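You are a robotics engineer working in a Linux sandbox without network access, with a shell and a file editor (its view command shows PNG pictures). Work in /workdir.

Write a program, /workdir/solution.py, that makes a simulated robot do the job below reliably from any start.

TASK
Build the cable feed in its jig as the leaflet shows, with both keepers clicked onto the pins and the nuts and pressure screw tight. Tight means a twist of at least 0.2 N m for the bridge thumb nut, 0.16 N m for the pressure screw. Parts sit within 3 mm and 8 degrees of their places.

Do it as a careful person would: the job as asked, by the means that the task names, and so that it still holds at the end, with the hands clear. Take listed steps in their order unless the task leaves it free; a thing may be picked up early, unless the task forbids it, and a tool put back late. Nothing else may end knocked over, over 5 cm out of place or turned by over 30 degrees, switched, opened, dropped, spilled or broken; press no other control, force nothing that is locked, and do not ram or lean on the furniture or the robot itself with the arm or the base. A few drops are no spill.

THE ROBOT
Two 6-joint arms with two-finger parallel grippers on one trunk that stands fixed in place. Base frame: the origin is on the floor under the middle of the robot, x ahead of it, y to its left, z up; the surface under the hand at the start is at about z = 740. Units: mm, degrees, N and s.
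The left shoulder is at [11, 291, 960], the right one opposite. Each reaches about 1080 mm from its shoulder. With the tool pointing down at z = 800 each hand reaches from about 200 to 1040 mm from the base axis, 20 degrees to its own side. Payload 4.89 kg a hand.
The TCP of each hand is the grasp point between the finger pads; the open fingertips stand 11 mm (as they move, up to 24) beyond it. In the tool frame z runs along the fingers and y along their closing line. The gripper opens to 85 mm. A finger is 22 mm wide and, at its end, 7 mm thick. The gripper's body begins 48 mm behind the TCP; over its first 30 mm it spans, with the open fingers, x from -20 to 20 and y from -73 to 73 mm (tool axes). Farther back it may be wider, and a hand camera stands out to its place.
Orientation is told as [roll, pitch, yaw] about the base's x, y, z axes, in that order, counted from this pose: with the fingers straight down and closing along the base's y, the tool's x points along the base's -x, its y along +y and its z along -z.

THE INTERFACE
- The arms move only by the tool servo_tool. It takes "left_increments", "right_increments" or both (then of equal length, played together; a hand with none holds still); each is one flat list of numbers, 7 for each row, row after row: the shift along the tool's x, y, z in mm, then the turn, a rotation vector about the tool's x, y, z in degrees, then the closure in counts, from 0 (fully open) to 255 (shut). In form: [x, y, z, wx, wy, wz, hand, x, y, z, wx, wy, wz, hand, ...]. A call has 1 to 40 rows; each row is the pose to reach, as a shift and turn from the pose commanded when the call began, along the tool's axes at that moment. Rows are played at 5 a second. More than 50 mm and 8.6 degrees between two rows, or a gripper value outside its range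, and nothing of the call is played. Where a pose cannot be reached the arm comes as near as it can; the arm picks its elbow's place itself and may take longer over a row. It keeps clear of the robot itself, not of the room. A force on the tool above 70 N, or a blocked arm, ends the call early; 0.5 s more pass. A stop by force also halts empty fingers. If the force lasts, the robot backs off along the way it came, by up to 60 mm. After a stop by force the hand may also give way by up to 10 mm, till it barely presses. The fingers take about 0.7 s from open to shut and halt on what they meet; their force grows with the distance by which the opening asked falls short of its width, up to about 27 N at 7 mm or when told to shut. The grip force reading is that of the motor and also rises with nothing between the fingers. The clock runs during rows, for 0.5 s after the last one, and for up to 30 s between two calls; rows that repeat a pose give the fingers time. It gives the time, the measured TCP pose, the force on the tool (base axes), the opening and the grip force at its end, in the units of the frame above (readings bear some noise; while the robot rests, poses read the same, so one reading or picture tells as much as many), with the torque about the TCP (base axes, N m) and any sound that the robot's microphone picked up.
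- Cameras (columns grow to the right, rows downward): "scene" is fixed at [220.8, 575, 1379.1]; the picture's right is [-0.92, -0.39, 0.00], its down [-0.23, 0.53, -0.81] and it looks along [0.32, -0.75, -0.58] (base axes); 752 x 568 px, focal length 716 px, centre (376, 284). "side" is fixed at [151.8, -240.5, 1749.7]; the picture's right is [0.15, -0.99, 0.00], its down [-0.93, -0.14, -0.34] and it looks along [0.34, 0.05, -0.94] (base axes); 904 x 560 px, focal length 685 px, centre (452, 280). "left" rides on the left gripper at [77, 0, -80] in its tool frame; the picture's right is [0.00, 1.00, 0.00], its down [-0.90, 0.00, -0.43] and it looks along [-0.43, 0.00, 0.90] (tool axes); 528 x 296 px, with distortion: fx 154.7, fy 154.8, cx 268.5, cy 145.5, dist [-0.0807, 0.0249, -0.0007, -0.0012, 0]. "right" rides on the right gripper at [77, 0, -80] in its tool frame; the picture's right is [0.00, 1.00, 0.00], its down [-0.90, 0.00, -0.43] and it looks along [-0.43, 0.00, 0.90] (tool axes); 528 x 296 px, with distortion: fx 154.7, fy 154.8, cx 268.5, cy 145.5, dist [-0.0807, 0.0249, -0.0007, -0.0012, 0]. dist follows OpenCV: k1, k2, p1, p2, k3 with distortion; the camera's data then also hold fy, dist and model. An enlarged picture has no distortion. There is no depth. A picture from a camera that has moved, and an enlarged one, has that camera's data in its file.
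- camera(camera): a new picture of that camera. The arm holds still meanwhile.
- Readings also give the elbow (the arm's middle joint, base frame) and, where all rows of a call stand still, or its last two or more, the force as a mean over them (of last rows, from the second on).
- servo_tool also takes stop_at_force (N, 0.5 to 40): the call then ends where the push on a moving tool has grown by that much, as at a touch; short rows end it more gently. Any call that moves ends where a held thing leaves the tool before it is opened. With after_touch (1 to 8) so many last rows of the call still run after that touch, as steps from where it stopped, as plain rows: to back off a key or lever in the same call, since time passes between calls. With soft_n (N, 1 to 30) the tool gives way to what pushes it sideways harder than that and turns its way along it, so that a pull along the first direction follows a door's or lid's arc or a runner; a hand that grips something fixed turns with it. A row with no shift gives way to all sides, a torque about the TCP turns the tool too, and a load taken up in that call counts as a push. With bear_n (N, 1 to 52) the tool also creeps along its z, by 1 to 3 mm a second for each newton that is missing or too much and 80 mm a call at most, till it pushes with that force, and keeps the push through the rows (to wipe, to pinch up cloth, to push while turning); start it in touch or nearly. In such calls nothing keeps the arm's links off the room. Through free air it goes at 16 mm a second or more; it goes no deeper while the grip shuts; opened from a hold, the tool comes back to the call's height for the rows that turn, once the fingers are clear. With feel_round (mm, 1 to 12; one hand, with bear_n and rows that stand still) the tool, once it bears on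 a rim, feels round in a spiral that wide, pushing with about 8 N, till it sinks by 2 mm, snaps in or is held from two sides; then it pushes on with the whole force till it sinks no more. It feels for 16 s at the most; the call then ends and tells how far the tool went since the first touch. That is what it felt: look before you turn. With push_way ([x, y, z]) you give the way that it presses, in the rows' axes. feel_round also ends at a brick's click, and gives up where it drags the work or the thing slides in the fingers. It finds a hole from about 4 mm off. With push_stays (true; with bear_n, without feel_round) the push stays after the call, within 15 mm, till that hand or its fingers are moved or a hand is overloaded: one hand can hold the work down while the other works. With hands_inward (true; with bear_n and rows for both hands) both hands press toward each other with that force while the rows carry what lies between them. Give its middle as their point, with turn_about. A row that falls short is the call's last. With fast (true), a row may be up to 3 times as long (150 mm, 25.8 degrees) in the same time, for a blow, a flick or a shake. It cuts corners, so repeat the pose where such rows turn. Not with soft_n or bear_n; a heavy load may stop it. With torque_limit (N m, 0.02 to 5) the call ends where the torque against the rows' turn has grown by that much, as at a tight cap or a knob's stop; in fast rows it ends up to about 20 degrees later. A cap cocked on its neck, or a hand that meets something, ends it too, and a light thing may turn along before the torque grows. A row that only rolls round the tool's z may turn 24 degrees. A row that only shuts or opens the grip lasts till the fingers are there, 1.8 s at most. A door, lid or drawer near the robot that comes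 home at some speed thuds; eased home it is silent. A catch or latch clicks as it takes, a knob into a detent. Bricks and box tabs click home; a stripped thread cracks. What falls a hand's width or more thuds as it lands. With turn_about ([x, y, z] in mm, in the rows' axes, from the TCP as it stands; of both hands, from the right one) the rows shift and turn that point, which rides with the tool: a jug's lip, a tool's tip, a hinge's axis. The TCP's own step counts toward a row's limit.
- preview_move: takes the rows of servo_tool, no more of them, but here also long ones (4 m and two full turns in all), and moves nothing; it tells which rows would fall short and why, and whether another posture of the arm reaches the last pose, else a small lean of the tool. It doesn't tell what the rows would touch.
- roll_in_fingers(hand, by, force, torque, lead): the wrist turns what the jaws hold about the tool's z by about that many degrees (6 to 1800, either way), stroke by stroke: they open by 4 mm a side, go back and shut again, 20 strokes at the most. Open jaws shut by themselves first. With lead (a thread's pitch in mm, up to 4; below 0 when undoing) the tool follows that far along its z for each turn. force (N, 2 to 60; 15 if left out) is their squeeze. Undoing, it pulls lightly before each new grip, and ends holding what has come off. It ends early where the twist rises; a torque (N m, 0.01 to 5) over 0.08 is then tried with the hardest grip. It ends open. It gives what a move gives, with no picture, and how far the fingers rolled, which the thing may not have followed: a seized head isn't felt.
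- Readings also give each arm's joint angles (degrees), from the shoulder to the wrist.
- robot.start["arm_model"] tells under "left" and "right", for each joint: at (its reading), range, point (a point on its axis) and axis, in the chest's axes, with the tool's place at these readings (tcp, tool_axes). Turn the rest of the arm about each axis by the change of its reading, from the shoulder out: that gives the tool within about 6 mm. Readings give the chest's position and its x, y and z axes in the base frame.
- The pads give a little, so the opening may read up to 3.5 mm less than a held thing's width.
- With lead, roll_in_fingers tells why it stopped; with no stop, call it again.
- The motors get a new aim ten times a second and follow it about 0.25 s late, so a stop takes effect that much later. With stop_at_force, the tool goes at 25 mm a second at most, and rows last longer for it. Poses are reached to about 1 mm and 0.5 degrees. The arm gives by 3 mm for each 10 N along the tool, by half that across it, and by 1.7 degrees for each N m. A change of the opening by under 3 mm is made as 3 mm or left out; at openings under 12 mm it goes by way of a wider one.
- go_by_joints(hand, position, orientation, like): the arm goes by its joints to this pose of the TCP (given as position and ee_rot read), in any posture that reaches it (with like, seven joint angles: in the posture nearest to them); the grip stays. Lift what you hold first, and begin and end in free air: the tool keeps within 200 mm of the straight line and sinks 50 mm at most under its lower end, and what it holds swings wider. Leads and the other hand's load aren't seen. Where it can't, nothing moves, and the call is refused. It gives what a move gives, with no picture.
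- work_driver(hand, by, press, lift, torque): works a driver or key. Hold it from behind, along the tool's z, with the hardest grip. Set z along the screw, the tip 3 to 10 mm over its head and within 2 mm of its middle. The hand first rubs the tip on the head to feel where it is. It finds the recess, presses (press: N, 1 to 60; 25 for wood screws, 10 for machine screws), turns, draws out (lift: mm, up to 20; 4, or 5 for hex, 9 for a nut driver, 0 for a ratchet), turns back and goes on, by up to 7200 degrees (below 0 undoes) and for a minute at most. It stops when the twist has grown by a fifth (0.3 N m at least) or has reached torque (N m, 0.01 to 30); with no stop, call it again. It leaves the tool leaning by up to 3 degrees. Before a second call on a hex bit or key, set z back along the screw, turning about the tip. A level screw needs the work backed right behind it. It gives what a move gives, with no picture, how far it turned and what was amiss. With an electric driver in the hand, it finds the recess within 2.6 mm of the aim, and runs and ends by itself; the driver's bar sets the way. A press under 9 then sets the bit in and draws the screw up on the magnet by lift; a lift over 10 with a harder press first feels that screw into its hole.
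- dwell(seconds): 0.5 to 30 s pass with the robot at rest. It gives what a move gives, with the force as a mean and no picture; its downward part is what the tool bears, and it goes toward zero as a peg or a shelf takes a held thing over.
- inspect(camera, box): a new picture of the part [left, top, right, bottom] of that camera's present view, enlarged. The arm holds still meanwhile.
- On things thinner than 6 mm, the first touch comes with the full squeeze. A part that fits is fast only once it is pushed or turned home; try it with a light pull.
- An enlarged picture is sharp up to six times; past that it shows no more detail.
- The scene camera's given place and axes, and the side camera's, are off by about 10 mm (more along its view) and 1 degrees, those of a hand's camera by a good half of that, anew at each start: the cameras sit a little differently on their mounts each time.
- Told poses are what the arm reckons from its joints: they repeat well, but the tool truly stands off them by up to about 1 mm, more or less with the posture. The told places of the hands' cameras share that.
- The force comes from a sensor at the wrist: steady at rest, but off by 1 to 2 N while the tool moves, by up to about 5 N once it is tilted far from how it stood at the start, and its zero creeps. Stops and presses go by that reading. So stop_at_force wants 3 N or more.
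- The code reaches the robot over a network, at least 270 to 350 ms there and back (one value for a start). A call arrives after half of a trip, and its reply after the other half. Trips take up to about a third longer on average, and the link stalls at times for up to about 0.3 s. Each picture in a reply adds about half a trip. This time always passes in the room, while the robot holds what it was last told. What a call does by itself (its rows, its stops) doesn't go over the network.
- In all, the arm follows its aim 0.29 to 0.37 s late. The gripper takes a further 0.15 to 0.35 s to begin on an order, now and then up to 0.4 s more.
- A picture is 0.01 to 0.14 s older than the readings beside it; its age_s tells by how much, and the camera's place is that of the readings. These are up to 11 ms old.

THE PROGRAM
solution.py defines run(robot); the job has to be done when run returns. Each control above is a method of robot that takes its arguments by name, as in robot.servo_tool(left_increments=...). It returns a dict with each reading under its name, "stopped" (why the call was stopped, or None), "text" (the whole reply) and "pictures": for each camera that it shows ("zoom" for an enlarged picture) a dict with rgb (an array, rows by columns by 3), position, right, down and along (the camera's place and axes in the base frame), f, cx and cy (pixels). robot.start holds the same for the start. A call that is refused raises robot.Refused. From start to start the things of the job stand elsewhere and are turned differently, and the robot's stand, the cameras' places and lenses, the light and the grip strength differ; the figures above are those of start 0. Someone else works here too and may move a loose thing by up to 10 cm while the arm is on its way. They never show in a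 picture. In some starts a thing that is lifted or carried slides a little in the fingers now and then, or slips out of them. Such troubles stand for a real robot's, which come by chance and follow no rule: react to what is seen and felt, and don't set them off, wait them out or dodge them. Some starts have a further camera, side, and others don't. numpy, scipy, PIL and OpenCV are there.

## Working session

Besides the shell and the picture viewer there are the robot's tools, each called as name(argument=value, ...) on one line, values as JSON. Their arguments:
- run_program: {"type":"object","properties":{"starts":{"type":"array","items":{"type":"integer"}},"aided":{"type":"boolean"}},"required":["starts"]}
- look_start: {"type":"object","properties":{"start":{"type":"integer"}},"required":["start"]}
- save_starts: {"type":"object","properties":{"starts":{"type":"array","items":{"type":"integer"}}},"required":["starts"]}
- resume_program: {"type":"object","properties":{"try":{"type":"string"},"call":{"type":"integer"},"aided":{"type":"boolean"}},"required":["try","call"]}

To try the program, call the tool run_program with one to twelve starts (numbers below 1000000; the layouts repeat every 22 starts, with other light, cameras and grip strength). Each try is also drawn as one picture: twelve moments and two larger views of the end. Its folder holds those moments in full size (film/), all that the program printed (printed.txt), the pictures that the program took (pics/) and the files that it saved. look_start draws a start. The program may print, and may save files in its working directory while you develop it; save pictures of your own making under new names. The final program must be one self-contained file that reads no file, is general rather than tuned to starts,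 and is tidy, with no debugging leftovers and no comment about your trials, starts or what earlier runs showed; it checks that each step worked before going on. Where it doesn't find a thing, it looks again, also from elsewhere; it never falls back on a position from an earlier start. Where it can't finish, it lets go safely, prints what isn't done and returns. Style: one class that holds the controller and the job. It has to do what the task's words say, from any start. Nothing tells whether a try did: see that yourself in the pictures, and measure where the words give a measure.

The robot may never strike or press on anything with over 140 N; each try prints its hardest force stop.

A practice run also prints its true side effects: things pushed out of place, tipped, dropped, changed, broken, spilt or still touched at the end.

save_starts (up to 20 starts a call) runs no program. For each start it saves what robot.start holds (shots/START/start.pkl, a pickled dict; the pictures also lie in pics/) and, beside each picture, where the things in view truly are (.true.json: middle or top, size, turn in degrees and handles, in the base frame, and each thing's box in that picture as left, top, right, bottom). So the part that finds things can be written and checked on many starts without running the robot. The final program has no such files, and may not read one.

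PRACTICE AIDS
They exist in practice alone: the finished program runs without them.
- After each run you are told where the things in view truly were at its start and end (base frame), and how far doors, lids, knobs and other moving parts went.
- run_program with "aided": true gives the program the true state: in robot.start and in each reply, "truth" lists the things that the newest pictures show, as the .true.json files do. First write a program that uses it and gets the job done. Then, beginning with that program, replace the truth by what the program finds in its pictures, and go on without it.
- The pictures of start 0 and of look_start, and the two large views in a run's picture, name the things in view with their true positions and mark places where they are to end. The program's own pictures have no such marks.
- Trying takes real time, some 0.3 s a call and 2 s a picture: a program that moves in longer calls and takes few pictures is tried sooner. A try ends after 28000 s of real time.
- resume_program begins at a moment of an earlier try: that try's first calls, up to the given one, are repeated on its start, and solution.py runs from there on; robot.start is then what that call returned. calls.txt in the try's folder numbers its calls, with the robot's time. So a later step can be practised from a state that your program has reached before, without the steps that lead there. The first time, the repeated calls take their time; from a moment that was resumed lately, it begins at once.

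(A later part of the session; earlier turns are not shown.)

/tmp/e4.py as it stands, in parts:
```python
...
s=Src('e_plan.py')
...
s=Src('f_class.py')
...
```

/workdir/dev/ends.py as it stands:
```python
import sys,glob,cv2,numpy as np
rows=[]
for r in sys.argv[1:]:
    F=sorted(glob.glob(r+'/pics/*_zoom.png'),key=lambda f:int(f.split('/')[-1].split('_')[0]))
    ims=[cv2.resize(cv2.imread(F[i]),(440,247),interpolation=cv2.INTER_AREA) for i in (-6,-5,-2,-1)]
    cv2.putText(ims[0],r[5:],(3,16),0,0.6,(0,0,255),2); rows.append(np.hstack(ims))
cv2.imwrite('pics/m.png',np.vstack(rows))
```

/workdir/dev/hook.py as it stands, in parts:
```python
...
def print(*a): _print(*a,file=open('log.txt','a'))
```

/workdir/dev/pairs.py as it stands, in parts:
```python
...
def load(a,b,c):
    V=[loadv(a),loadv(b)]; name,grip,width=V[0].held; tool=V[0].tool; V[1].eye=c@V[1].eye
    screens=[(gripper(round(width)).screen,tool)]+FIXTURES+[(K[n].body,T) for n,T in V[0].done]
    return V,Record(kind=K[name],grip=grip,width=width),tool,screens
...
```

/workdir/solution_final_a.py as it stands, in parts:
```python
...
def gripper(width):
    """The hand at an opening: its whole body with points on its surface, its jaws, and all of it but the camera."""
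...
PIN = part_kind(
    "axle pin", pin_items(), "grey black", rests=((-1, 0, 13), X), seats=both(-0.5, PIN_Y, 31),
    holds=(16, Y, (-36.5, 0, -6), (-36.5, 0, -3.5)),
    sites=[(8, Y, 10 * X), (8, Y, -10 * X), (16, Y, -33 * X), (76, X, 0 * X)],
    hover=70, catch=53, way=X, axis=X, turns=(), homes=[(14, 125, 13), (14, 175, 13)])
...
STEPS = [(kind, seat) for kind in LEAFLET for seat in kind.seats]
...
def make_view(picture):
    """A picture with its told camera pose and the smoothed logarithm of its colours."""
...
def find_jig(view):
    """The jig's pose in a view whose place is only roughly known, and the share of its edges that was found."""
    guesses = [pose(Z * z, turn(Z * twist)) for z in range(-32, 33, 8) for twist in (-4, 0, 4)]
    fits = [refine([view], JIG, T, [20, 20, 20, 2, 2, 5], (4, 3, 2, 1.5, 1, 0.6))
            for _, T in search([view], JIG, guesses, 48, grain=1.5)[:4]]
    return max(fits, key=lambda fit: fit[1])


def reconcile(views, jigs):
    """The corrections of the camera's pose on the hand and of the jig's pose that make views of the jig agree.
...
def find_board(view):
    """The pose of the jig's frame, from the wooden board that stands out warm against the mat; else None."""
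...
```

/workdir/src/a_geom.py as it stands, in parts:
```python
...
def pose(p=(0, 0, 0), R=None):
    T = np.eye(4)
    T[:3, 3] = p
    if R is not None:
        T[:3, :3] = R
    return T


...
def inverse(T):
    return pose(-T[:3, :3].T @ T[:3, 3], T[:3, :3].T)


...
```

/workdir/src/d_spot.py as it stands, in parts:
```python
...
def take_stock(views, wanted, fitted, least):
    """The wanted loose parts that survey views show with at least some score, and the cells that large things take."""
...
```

View /workdir/pics/m1.png

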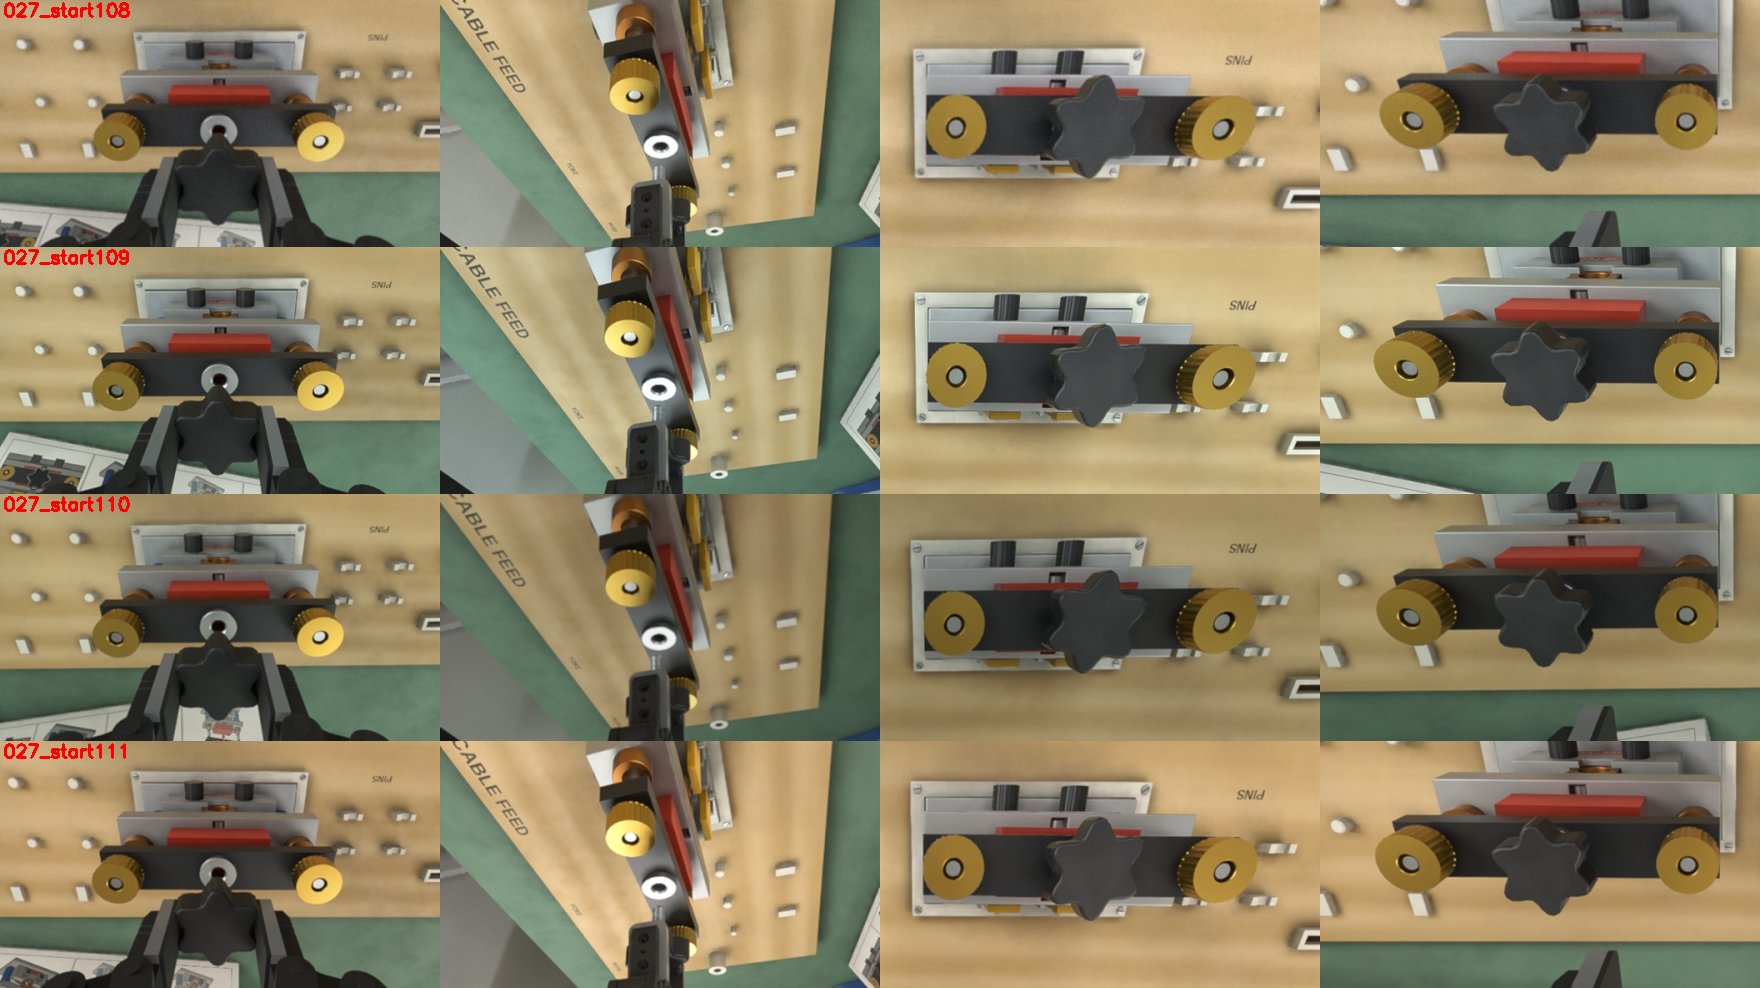

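View /workdir/pics/m2.png

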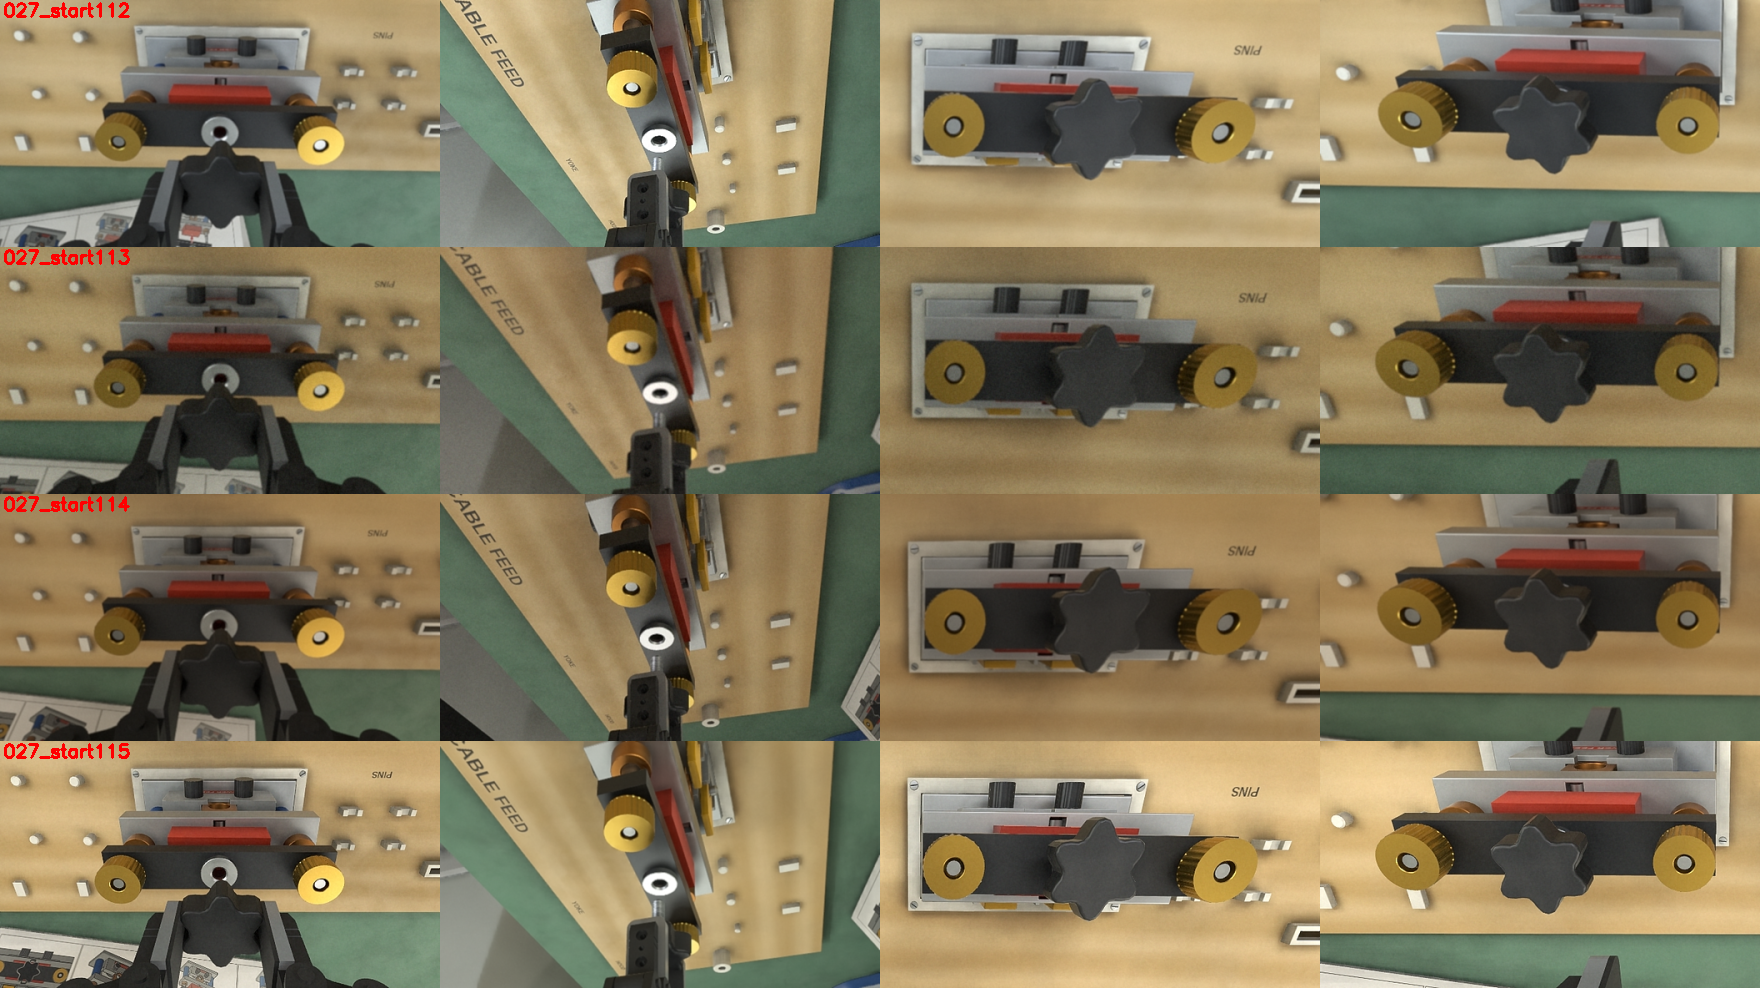

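View /workdir/pics/m.png

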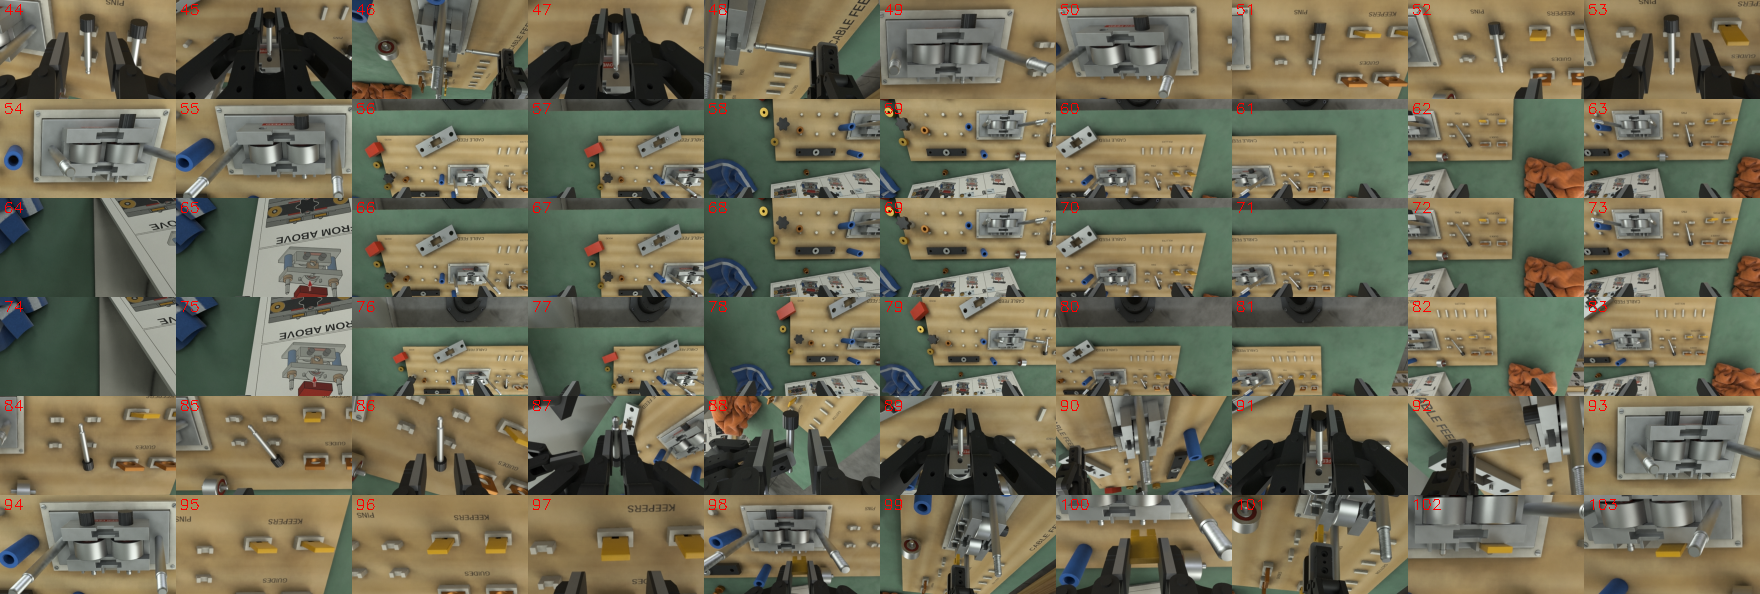

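```bash
cd /workdir && cat runs/027_start110/pics/$(ls runs/027_start110/pics | grep zoom.json | head -1); ls runs/027_start110/pics | head -24 | tr '\n' ' '; cat start0/pics/000_left.json; cat > dev/replay.py <<'EOF'
"""Rebuilds the views of a try of the final program from its saved pictures."""
from lib import *
def picture(f):
    d=json.load(open(f[:-4]+'.json')); d['rgb']=cv2.imread(f)[:,:,::-1].copy(); return d
MOUNT=pose((77,0,-80),np.array([[0,1,0],[-.9,0,-.43],[-.43,0,.9]]).T); u,_,vt=np.linalg.svd(MOUNT[:3,:3]); MOUNT[:3,:3]=u@vt
class Try:
    def __init__(s,run):
        s.F=sorted(glob.glob(run+'/pics/*_zoom.png'),key=lambda f:int(f.split('/')[-1].split('_')[0])); s.hands={}
        for name,first in(('left',0),('right',8)):
            h=s.hands[name]=Record(base=np.eye(4),lens=np.eye(4),wood=None)
            b=find_board(s.view(first,name,(0,0,0))); h.base,h.wood=inverse(b.pose),b.wood
            V=[s.view(first+1+i,name,40*Z) for i in range(7)]; J=[find_jig(v) for v in V]
            lens,T,found=reconcile([v for v,j in zip(V,J) if j[1]>.6],[j[0] for j in J if j[1]>.6]); h.lens,h.base=lens,inverse(T)@h.base
            print(name,round(found,2),inverse(h.base)[:3,3])
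    def view(s,i,name,point=None,width=85):
        h=s.hands[name]; v=make_view(picture(s.F[i])); v.eye,v.wood=h.base@v.told@h.lens,h.wood
        v.point=np.array(point,float) if point is not None else v.eye[:3,3]-v.eye[:3,2]*v.eye[2,3]/v.eye[2,2]
        v.hand=gripper(width).jaws,h.base@v.told@inverse(MOUNT); v.name=str(i); return v
    def survey(s,i):
        told=[make_view(picture(s.F[k])).told for k in range(i,i+8)]; mid=inverse(s.hands['left'].base)[1,3]
        return [s.view(i+k,'left' if told[k][1,3]>mid else 'right') for k in range(8)]
EOF
cat > dev/t_110.py <<'EOF'
from replay import *
import lib
lib.VERBOSE=True
t=Try('runs/027_start110')
fitted=[Record(kind=k,pose=s) for k,s in STEPS[:3]]
for i,lap in((56,0),(66,0),(76,1)):
    V=t.survey(i); parts,taken=take_stock(V,[PIN],fitted,0.6-0.06*lap)
    parts,taken=take_stock(V,[k for k,_ in STEPS[3:]],fitted,0.6-0.06*lap) if 0 else (parts,taken)
    print(i,[(p.kind.name,p.pose[:3,3].round(),round(p.score,2)) for p in parts])
EOF
export OMP_NUM_THREADS=1 OPENBLAS_NUM_THREADS=1; time python3 dev/t_110.py
```

```text
{"position": [487.0, -0.9, 1205.8], "right": [0.0001, 1.0, 0.003], "down": [0.9634, -0.0009, 0.2679], "along": [0.2679, 0.0029, -0.9634], "f": 167.9, "cx": 262.6, "cy": 166.6, "age_s": 0.089}000_left.json 000_left.png 000_right.json 000_right.png 000_scene.json 000_scene.png 000_side.json 000_side.png 003_zoom.json 003_zoom.png 007_zoom.json 007_zoom.png 010_zoom.json 010_zoom.png 012_zoom.json 012_zoom.png 015_zoom.json 015_zoom.png 018_zoom.json 018_zoom.png 021_zoom.json 021_zoom.png 024_zoom.json 024_zoom.png {"position": [476.8, 90.7, 1154.1], "right": [-0.0014, 1.0, -0.0007], "down": [0.9029, 0.0016, 0.4299], "along": [0.4299, -0.0, -0.9029], "f": 154.7, "cx": 268.5, "cy": 145.5, "fy": 154.8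, "dist": [-0.0807, 0.0249, -0.0007, -0.0012, 0], "model": "radial", "age_s": 0.025}left 0.77 [ 560.59 -104.03  756.93]
right 0.79 [ 559.46 -103.91  756.44]
    [('axle pin', array([ 34., 166.,  13.]), np.float64(0.6))]
    [('axle pin', array([ -4., 148.,   6.]), np.float64(0.55))]
    [('axle pin', array([ -95., -140.,   17.]), np.float64(0.54))]
    [('axle pin', array([ 100., -212.,  -11.]), np.float64(0.46))]
    [('axle pin', array([-126.,  -75.,   11.]), np.float64(0.4))]
56 []
    [('axle pin', array([ 34., 166.,  14.]), np.float64(0.59))]
    [('axle pin', array([ -4., 152.,   9.]), np.float64(0.54))]
    [('axle pin', array([  98., -154.,   -0.]), np.float64(0.47))]
    [('axle pin', array([-126.,  -73.,   11.]), np.float64(0.41))]
    [('axle pin', array([-128., -165.,    6.]), np.float64(0.34))]
66 []
    [('axle pin', array([ 33., 166.,  15.]), np.float64(0.7))]
    [('axle pin', array([ -4., 147.,   9.]), np.float64(0.53))]
    [('axle pin', array([ -95., -140.,   14.]), np.float64(0.53))]
    [('axle pin', array([  92., -218.,   18.]), np.float64(0.49))]
    [('axle pin', array([-126.,  -75.,   14.]), np.float64(0.47))]
76 [('axle pin', array([ 33., 166.,  15.]), np.float64(0.7))]
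real	0m34.606s
user	0m31.482s
sys	0m3.055s
```

```bash
cd /workdir && md5sum solution.py solution_final_a.py
```

```text
0b37e8e9f9106e9b635fb9f6716702c1  solution.py
0b37e8e9f9106e9b635fb9f6716702c1  solution_final_a.py
```

run_program(starts=[116,117,118,119,120,121])

```text
start 116: the program ran to its end; ended at 2066 s after 640 calls; force stops 0; side effects: none; picture: runs/028_start116/film.png
truly, at the start (base frame, mm): lower roller middle [546.0, 7.0, 775.0], turned -2.0 degrees; axle pin middle [474.0, 70.0, 770.0], turned -90.0 degrees; cable guide middle [520.0, 180.0, 774.0], turned -90.0 degrees; spring sleeve middle [411.0, -201.0, 784.0], turned -68.0 degrees; post bushing middle [409.0, -334.0, 769.0], turned 70.0 degrees; lower roller middle [616.0, 149.0, 750.0], turned -90.0 degrees; axle pin middle [474.0, 120.0, 770.0], turned -90.0 degrees; cable guide middle [520.0, 238.0, 774.0], turned -90.0 degrees; spring sleeve middle [497.0, -403.0, 767.0], turned -25.0 degrees; post bushing middle [554.0, -352.0, 769.0], turned 26.0 degrees; roller yoke middle [357.0, -215.0, 769.0], turned -90.0 degrees; top roller middle [290.0, 219.0, 758.0], turned -165.0 degrees; roller hood middle [550.0, -116.0, 767.0], turned 129.0 degrees; feed bridge middle [545.0, -240.0, 770.0], turned -90.0 degrees; pin keeper middle [450.0, 180.0, 776.0], turned -90.0 degrees; bridge thumb nut middle [370.0, -110.0, 765.0], turned -39.0 degrees
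truly, at the end (base frame, mm): lower roller middle [461.0, -34.0, 787.0], turned 90.0 degrees; axle pin middle [459.0, -34.0, 788.0], turned -90.0 degrees; cable guide middle [478.0, -55.0, 803.0], turned -90.0 degrees; spring sleeve middle [460.0, 3.0, 794.0], turned -77.0 degrees; post bushing middle [461.0, 2.0, 835.0], turned 68.0 degrees; lower roller middle [461.0, -75.0, 787.0], turned 90.0 degrees; axle pin middle [459.0, -75.0, 788.0], turned -90.0 degrees; cable guide middle [442.0, -55.0, 803.0], turned -90.0 degrees; spring sleeve middle [460.0, -111.0, 794.0], turned -20.0 degrees; post bushing middle [460.0, -112.0, 835.0], turned 23.0 degrees; roller yoke middle [460.0, -55.0, 833.0], turned -90.0 degrees; top roller middle [461.0, -54.0, 831.0], turned 90.0 degrees; roller hood middle [460.0, -55.0, 847.0], turned 90.0 degrees; feed bridge middle [460.0, -55.0, 870.0], turned -90.0 degrees; pin keeper middle [489.0, -34.0, 799.0], turned -91.0 degrees; bridge thumb nut middle [461.0, 2.0, 881.0], turned -85.0 degrees
The cable feed is built.

start 117: the program ran to its end; ended at 1940 s after 636 calls; force stops 0; side effects: none; picture: runs/028_start117/film.png
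truly, at the start (base frame, mm): lower roller middle [366.0, 246.0, 775.0], turned -111.0 degrees; axle pin middle [524.0, 170.0, 770.0], turned -90.0 degrees; cable guide middle [570.0, 280.0, 774.0], turned -90.0 degrees; spring sleeve middle [530.0, -178.0, 784.0], turned -122.0 degrees; post bushing middle [442.0, -221.0, 769.0], turned 78.0 degrees; lower roller middle [664.0, 189.0, 750.0], turned 134.0 degrees; axle pin middle [524.0, 220.0, 770.0], turned -90.0 degrees; cable guide middle [570.0, 338.0, 774.0], turned -90.0 degrees; spring sleeve middle [534.0, -108.0, 784.0], turned -134.0 degrees; post bushing middle [581.0, -32.0, 769.0], turned 143.0 degrees; roller yoke middle [404.0, -94.0, 769.0], turned -60.0 degrees; top roller middle [395.0, 63.0, 775.0], turned 166.0 degrees; roller hood middle [425.0, -320.0, 750.0], turned -135.0 degrees; feed bridge middle [595.0, -140.0, 770.0], turned -90.0 degrees; pin keeper middle [500.0, 280.0, 776.0], turned -90.0 degrees; bridge thumb nut middle [498.0, -319.0, 748.0], turned -179.0 degrees
truly, at the end (base frame, mm): lower roller middle [511.0, 24.0, 787.0], turned 90.0 degrees; axle pin middle [510.0, 66.0, 788.0], turned -91.0 degrees; cable guide middle [528.0, 45.0, 803.0], turned -90.0 degrees; spring sleeve middle [510.0, -11.0, 794.0], turned -120.0 degrees; post bushing middle [510.0, -12.0, 835.0], turned 78.0 degrees; lower roller middle [511.0, 66.0, 787.0], turned 90.0 degrees; axle pin middle [509.0, 24.0, 788.0], turned -91.0 degrees; cable guide middle [492.0, 45.0, 803.0], turned -90.0 degrees; spring sleeve middle [510.0, 102.0, 794.0], turned -135.0 degrees; post bushing middle [511.0, 102.0, 835.0], turned 123.0 degrees; roller yoke middle [510.0, 45.0, 833.0], turned -91.0 degrees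; top roller middle [511.0, 45.0, 831.0], turned -90.0 degrees; roller hood middle [511.0, 45.0, 847.0], turned 89.0 degrees; feed bridge middle [510.0, 45.0, 870.0], turned -90.0 degrees; pin keeper middle [539.0, 66.0, 799.0], turned -90.0 degrees; bridge thumb nut middle [510.0, -12.0, 881.0], turned 174.0 degrees
The cable feed is built.

start 118: the program ran to its end; ended at 1888 s after 654 calls; force stops 0; side effects: none; picture: runs/028_start118/film.png
truly, at the start (base frame, mm): lower roller middle [686.0, -5.0, 775.0], turned -94.0 degrees; axle pin middle [624.0, 70.0, 770.0], turned -90.0 degrees; cable guide middle [670.0, 180.0, 774.0], turned -90.0 degrees; spring sleeve middle [549.0, -341.0, 784.0], turned -102.0 degrees; post bushing middle [482.0, -424.0, 752.0], turned 37.0 degrees; lower roller middle [489.0, -46.0, 775.0], turned 126.0 degrees; axle pin middle [624.0, 120.0, 770.0], turned -90.0 degrees; cable guide middle [670.0, 238.0, 774.0], turned -90.0 degrees; spring sleeve middle [558.0, -232.0, 784.0], turned 65.0 degrees; post bushing middle [554.0, -301.0, 769.0], turned 64.0 degrees; roller yoke middle [485.0, -225.0, 769.0], turned -91.0 degrees; top roller middle [556.0, 212.0, 775.0], turned 4.0 degrees; roller hood middle [698.0, -381.0, 767.0], turned 35.0 degrees; feed bridge middle [695.0, -240.0, 770.0], turned -90.0 degrees; pin keeper middle [600.0, 180.0, 776.0], turned -90.0 degrees; bridge thumb nut middle [693.0, -119.0, 765.0], turned -113.0 degrees
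truly, at the end (base frame, mm): lower roller middle [611.0, -75.0, 787.0], turned 89.0 degrees; axle pin middle [610.0, -34.0, 788.0], turned -90.0 degrees; cable guide middle [629.0, -55.0, 803.0], turned -90.0 degrees; spring sleeve middle [610.0, -112.0, 794.0], turned -104.0 degrees; post bushing middle [610.0, -112.0, 835.0], turned 42.0 degrees; lower roller middle [611.0, -34.0, 787.0], turned -90.0 degrees; axle pin middle [609.0, -75.0, 788.0], turned -90.0 degrees; cable guide middle [592.0, -55.0, 803.0], turned -91.0 degrees; spring sleeve middle [611.0, 2.0, 794.0], turned 57.0 degrees; post bushing middle [611.0, 2.0, 835.0], turned 57.0 degrees; roller yoke middle [610.0, -55.0, 833.0], turned -90.0 degrees; top roller middle [611.0, -55.0, 831.0], turned -90.0 degrees; roller hood middle [610.0, -55.0, 847.0], turned -90.0 degrees; feed bridge middle [611.0, -54.0, 870.0], turned -90.0 degrees; pin keeper middle [639.0, -34.0, 799.0], turned -90.0 degrees; bridge thumb nut middle [611.0, 2.0, 881.0], turned -80.0 degrees
Trouble: the thumb nut slipped out of the fingers.
The cable feed is built.

start 119: the program ran to its end; ended at 2192 s after 745 calls; force stops 0; side effects: none; picture: runs/028_start119/film.png
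truly, at the start (base frame, mm): lower roller middle [291.0, 42.0, 758.0], turned -31.0 degrees; axle pin middle [524.0, 70.0, 770.0], turned -90.0 degrees; cable guide middle [570.0, 180.0, 774.0], turned -90.0 degrees; spring sleeve middle [535.0, -413.0, 767.0], turned 35.0 degrees; post bushing middle [516.0, -243.0, 769.0], turned -124.0 degrees; lower roller middle [663.0, 92.0, 750.0], turned 97.0 degrees; axle pin middle [524.0, 120.0, 770.0], turned -90.0 degrees; cable guide middle [570.0, 238.0, 774.0], turned -90.0 degrees; spring sleeve middle [496.0, -284.0, 784.0], turned 177.0 degrees; post bushing middle [431.0, -419.0, 752.0], turned 130.0 degrees; roller yoke middle [391.0, -134.0, 769.0], turned -62.0 degrees; top roller middle [340.0, 138.0, 758.0], turned 31.0 degrees; roller hood middle [422.0, -323.0, 767.0], turned 100.0 degrees; feed bridge middle [595.0, -240.0, 770.0], turned -90.0 degrees; pin keeper middle [500.0, 180.0, 776.0], turned -90.0 degrees; bridge thumb nut middle [387.0, -237.0, 765.0], turned -127.0 degrees
truly, at the end (base frame, mm): lower roller middle [511.0, -34.0, 787.0], turned 90.0 degrees; axle pin middle [509.0, -34.0, 788.0], turned -90.0 degrees; cable guide middle [528.0, -55.0, 803.0], turned -90.0 degrees; spring sleeve middle [509.0, -112.0, 794.0], turned 45.0 degrees; post bushing middle [510.0, -112.0, 835.0], turned 74.0 degrees; lower roller middle [511.0, -76.0, 787.0], turned 90.0 degrees; axle pin middle [509.0, -76.0, 788.0], turned -90.0 degrees; cable guide middle [492.0, -55.0, 803.0], turned -90.0 degrees; spring sleeve middle [511.0, 2.0, 794.0], turned -179.0 degrees; post bushing middle [510.0, 2.0, 835.0], turned 134.0 degrees; roller yoke middle [510.0, -55.0, 833.0], turned -90.0 degrees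; top roller middle [510.0, -55.0, 831.0], turned 90.0 degrees; roller hood middle [510.0, -55.0, 847.0], turned 90.0 degrees; feed bridge middle [510.0, -55.0, 870.0], turned -90.0 degrees; pin keeper middle [539.0, -34.0, 799.0], turned -90.0 degrees; bridge thumb nut middle [511.0, 2.0, 881.0], turned 176.0 degrees
Trouble: the top roller cannot be passed on.
Trouble: the top roller slipped out of the fingers.
The cable feed is built.

start 120: the program ran to its end; ended at 2118 s after 740 calls; force stops 0; side effects: none; picture: runs/028_start120/film.png
truly, at the start (base frame, mm): lower roller middle [283.0, 211.0, 758.0], turned -38.0 degrees; axle pin middle [474.0, 170.0, 770.0], turned -90.0 degrees; cable guide middle [520.0, 280.0, 774.0], turned -90.0 degrees; spring sleeve middle [427.0, -85.0, 784.0], turned -90.0 degrees; post bushing middle [563.0, -14.0, 769.0], turned -157.0 degrees; lower roller middle [286.0, 74.0, 758.0], turned -61.0 degrees; axle pin middle [474.0, 220.0, 770.0], turned -90.0 degrees; cable guide middle [520.0, 338.0, 774.0], turned -90.0 degrees; spring sleeve middle [488.0, -65.0, 784.0], turned -139.0 degrees; post bushing middle [375.0, -222.0, 769.0], turned 176.0 degrees; roller yoke middle [361.0, -54.0, 769.0], turned 78.0 degrees; top roller middle [572.0, 108.0, 775.0], turned 129.0 degrees; roller hood middle [543.0, -268.0, 767.0], turned 53.0 degrees; feed bridge middle [545.0, -140.0, 770.0], turned -90.0 degrees; pin keeper middle [450.0, 280.0, 776.0], turned -90.0 degrees; bridge thumb nut middle [399.0, -281.0, 765.0], turned -5.0 degrees
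truly, at the end (base frame, mm): lower roller middle [461.0, 24.0, 787.0], turned -90.0 degrees; axle pin middle [460.0, 66.0, 788.0], turned -90.0 degrees; cable guide middle [479.0, 45.0, 803.0], turned -90.0 degrees; spring sleeve middle [460.0, -12.0, 794.0], turned -99.0 degrees; post bushing middle [461.0, 102.0, 835.0], turned -176.0 degrees; lower roller middle [461.0, 66.0, 787.0], turned 90.0 degrees; axle pin middle [459.0, 24.0, 788.0], turned -90.0 degrees; cable guide middle [442.0, 45.0, 803.0], turned -91.0 degrees; spring sleeve middle [461.0, 102.0, 794.0], turned -132.0 degrees; post bushing middle [460.0, -12.0, 835.0], turned 173.0 degrees; roller yoke middle [460.0, 46.0, 833.0], turned -90.0 degrees; top roller middle [460.0, 46.0, 831.0], turned 90.0 degrees; roller hood middle [460.0, 46.0, 847.0], turned -91.0 degrees; feed bridge middle [461.0, 46.0, 870.0], turned -90.0 degrees; pin keeper middle [489.0, 66.0, 799.0], turned -91.0 degrees; bridge thumb nut middle [461.0, 102.0, 881.0], turned 64.0 degrees
Trouble: something was in the way to the thumb nut.
Trouble: something was in the way to the thumb nut.
Trouble: something was in the way to the thumb nut.
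Trouble: the thumb nut cannot be passed on.
The cable feed is built.

start 121: the program ran to its end; ended at 1878 s after 625 calls; force stops 0; side effects: none; picture: runs/028_start121/film.png
truly, at the start (base frame, mm): lower roller middle [605.0, 96.0, 775.0], turned -178.0 degrees; axle pin middle [524.0, 20.0, 770.0], turned -90.0 degrees; cable guide middle [570.0, 130.0, 774.0], turned -90.0 degrees; spring sleeve middle [414.0, -467.0, 767.0], turned -92.0 degrees; post bushing middle [585.0, -479.0, 752.0], turned -165.0 degrees; lower roller middle [321.0, 189.0, 758.0], turned 74.0 degrees; axle pin middle [524.0, 70.0, 770.0], turned -90.0 degrees; cable guide middle [570.0, 188.0, 774.0], turned -90.0 degrees; spring sleeve middle [398.0, -241.0, 784.0], turned -126.0 degrees; post bushing middle [483.0, -453.0, 752.0], turned -76.0 degrees; roller yoke middle [415.0, -370.0, 769.0], turned -83.0 degrees; top roller middle [387.0, -25.0, 775.0], turned -52.0 degrees; roller hood middle [621.0, -162.0, 767.0], turned 116.0 degrees; feed bridge middle [595.0, -290.0, 770.0], turned -90.0 degrees; pin keeper middle [500.0, 130.0, 776.0], turned -90.0 degrees; bridge thumb nut middle [566.0, -394.0, 765.0], turned 16.0 degrees
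truly, at the end (base frame, mm): lower roller middle [511.0, -84.0, 787.0], turned -90.0 degrees; axle pin middle [510.0, -84.0, 788.0], turned -90.0 degrees; cable guide middle [528.0, -105.0, 803.0], turned -91.0 degrees; spring sleeve middle [510.0, -162.0, 794.0], turned -96.0 degrees; post bushing middle [510.0, -162.0, 835.0], turned -49.0 degrees; lower roller middle [511.0, -126.0, 787.0], turned -90.0 degrees; axle pin middle [509.0, -126.0, 788.0], turned -90.0 degrees; cable guide middle [492.0, -105.0, 803.0], turned -90.0 degrees; spring sleeve middle [510.0, -48.0, 794.0], turned -131.0 degrees; post bushing middle [511.0, -48.0, 835.0], turned -166.0 degrees; roller yoke middle [510.0, -105.0, 833.0], turned -90.0 degrees; top roller middle [510.0, -105.0, 831.0], turned -90.0 degrees; roller hood middle [510.0, -105.0, 847.0], turned 89.0 degrees; feed bridge middle [510.0, -105.0, 870.0], turned -90.0 degrees; pin keeper middle [539.0, -84.0, 799.0], turned -90.0 degrees; bridge thumb nut middle [510.0, -162.0, 881.0], turned -34.0 degrees
The cable feed is built.
```

```bash
cd /workdir && md5sum solution.py solution_final_a.py && ls runs | tail -12 && python3 dev/ends.py runs/028_start11[6-8] && cp pics/m.png pics/m_116_118.png && python3 dev/ends.py runs/028_start119 runs/028_start12[01] && cp pics/m.png pics/m_119_121.png
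```

```text
0b37e8e9f9106e9b635fb9f6716702c1  solution.py
0b37e8e9f9106e9b635fb9f6716702c1  solution_final_a.py
027_start110
027_start111
027_start112
027_start113
027_start114
027_start115
028_start116
028_start117
028_start118
028_start119
028_start120
028_start121
```

View /workdir/pics/m_116_118.png

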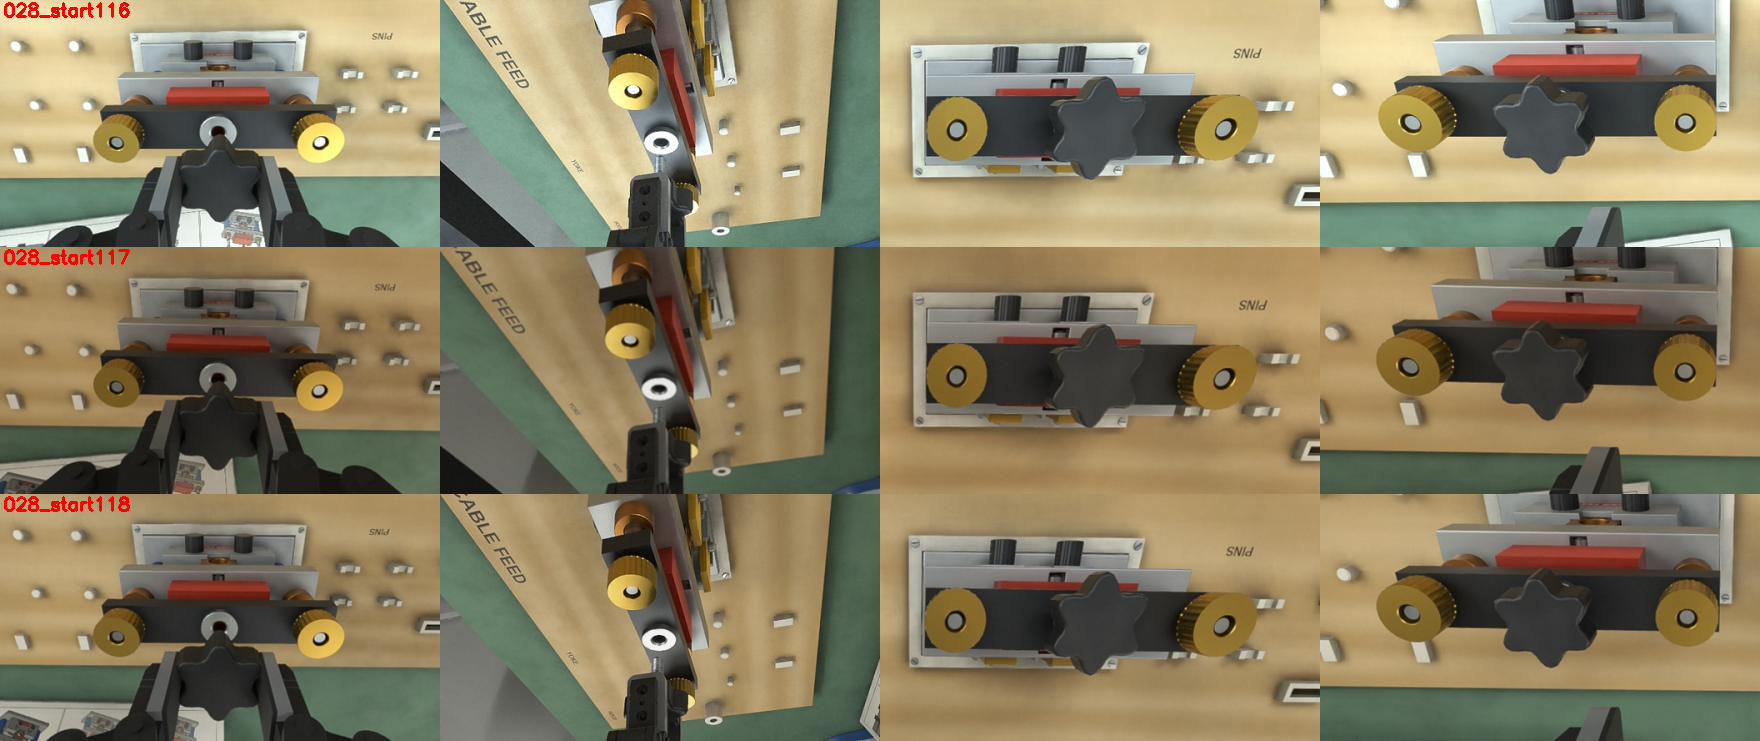

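View /workdir/pics/m_119_121.png

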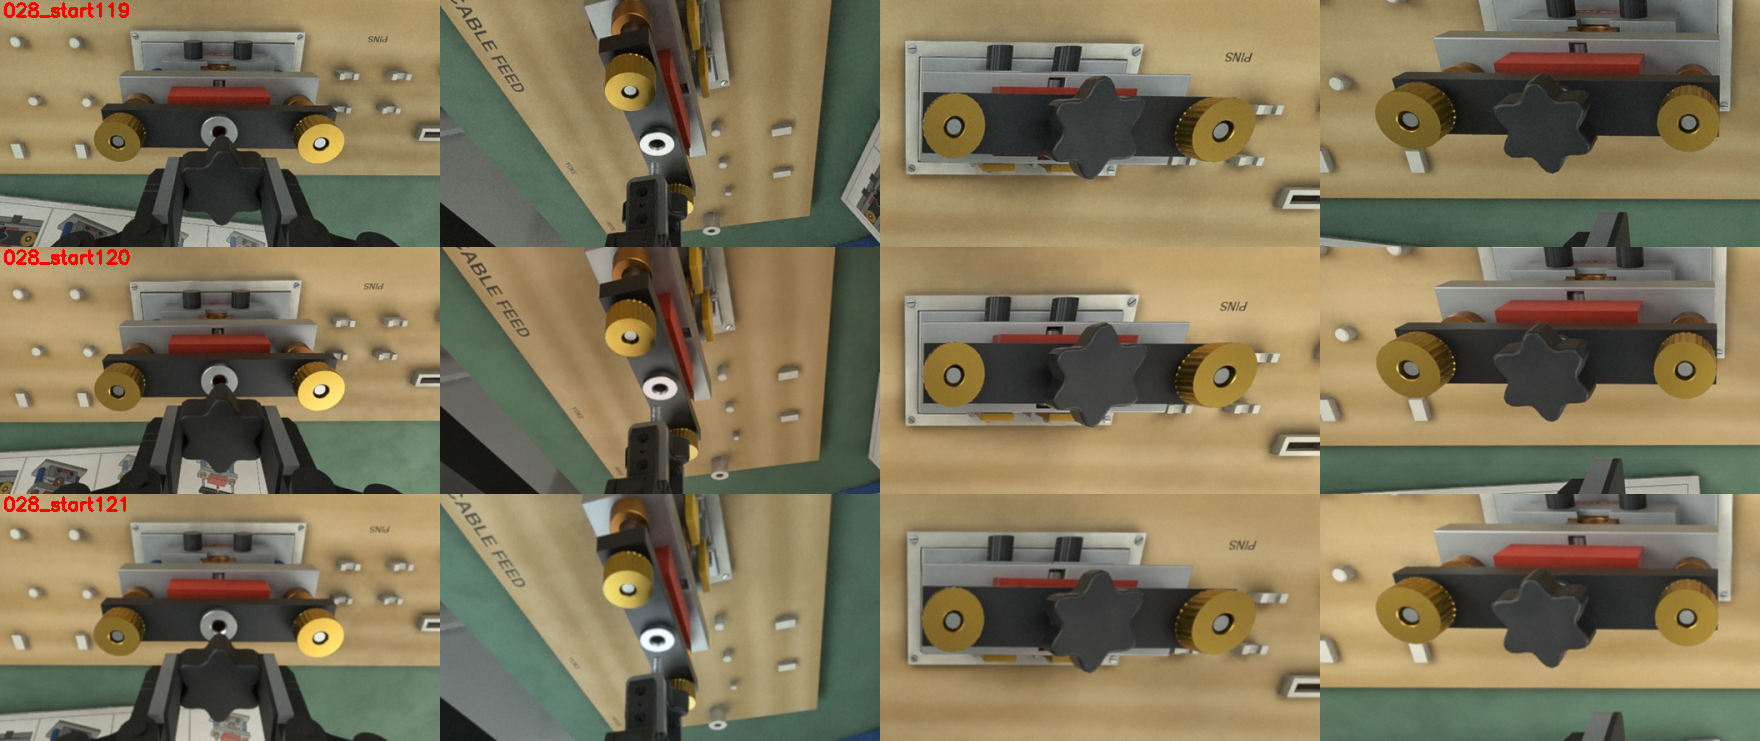

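```bash
cd /workdir && for d in runs/026_start1* runs/027_start1* runs/028_start1*; do echo "== $d"; cat $d/printed.txt | cut -c1-160; done | head -200; grep -nE "open\(|imwrite|imread|truth|pickle" solution.py | head
```

```text
== runs/026_start100
The cable feed is built.
== runs/026_start101
The cable feed is built.
== runs/026_start102
Trouble: the pin keeper slipped out of the fingers.
Trouble: the post bushing slipped out of the fingers.
Trouble: the thumb nut slipped out of the fingers.
Trouble: the fingers missed the thumb nut.
The cable feed is built.
== runs/026_start103
The cable feed is built.
== runs/026_start104
The cable feed is built.
== runs/026_start105
Trouble: the roller yoke cannot be passed on.
Trouble: the post bushing is not in its place.
The cable feed is built.
== runs/026_start106
Trouble: the axle pin slipped out of the fingers.
Trouble: the cable guide slipped out of the fingers.
Trouble: the post bushing is not in its place.
The cable feed is built.
== runs/026_start107
Trouble: the fingers missed the post bushing.
The cable feed is built.
== runs/027_start108
The cable feed is built.
== runs/027_start109
Trouble: the thumb nut is no longer where it was.
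The cable feed is built.
== runs/027_start110
Trouble: the axle pin slipped out of the fingers.
Trouble: the top roller slipped out of the fingers.
The cable feed is built.
== runs/027_start111
The cable feed is built.
== runs/027_start112
The cable feed is built.
== runs/027_start113
Trouble: the cable guide does not go in.
Trouble: the post bushing slipped out of the fingers.
The cable feed is built.
== runs/027_start114
Trouble: the post bushing slipped out of the fingers.
The cable feed is built.
== runs/027_start115
Trouble: the thumb nut slipped out of the fingers.
Trouble: the thumb nut is no longer where it was.
Trouble: the thumb nut slipped out of the fingers.
The cable feed is built.
== runs/028_start116
The cable feed is built.
== runs/028_start117
The cable feed is built.
== runs/028_start118
Trouble: the thumb nut slipped out of the fingers.
The cable feed is built.
== runs/028_start119
Trouble: the top roller cannot be passed on.
Trouble: the top roller slipped out of the fingers.
The cable feed is built.
== runs/028_start120
Trouble: something was in the way to the thumb nut.
Trouble: something was in the way to the thumb nut.
Trouble: something was in the way to the thumb nut.
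Trouble: the thumb nut cannot be passed on.
The cable feed is built.
== runs/028_start121
The cable feed is built.
```

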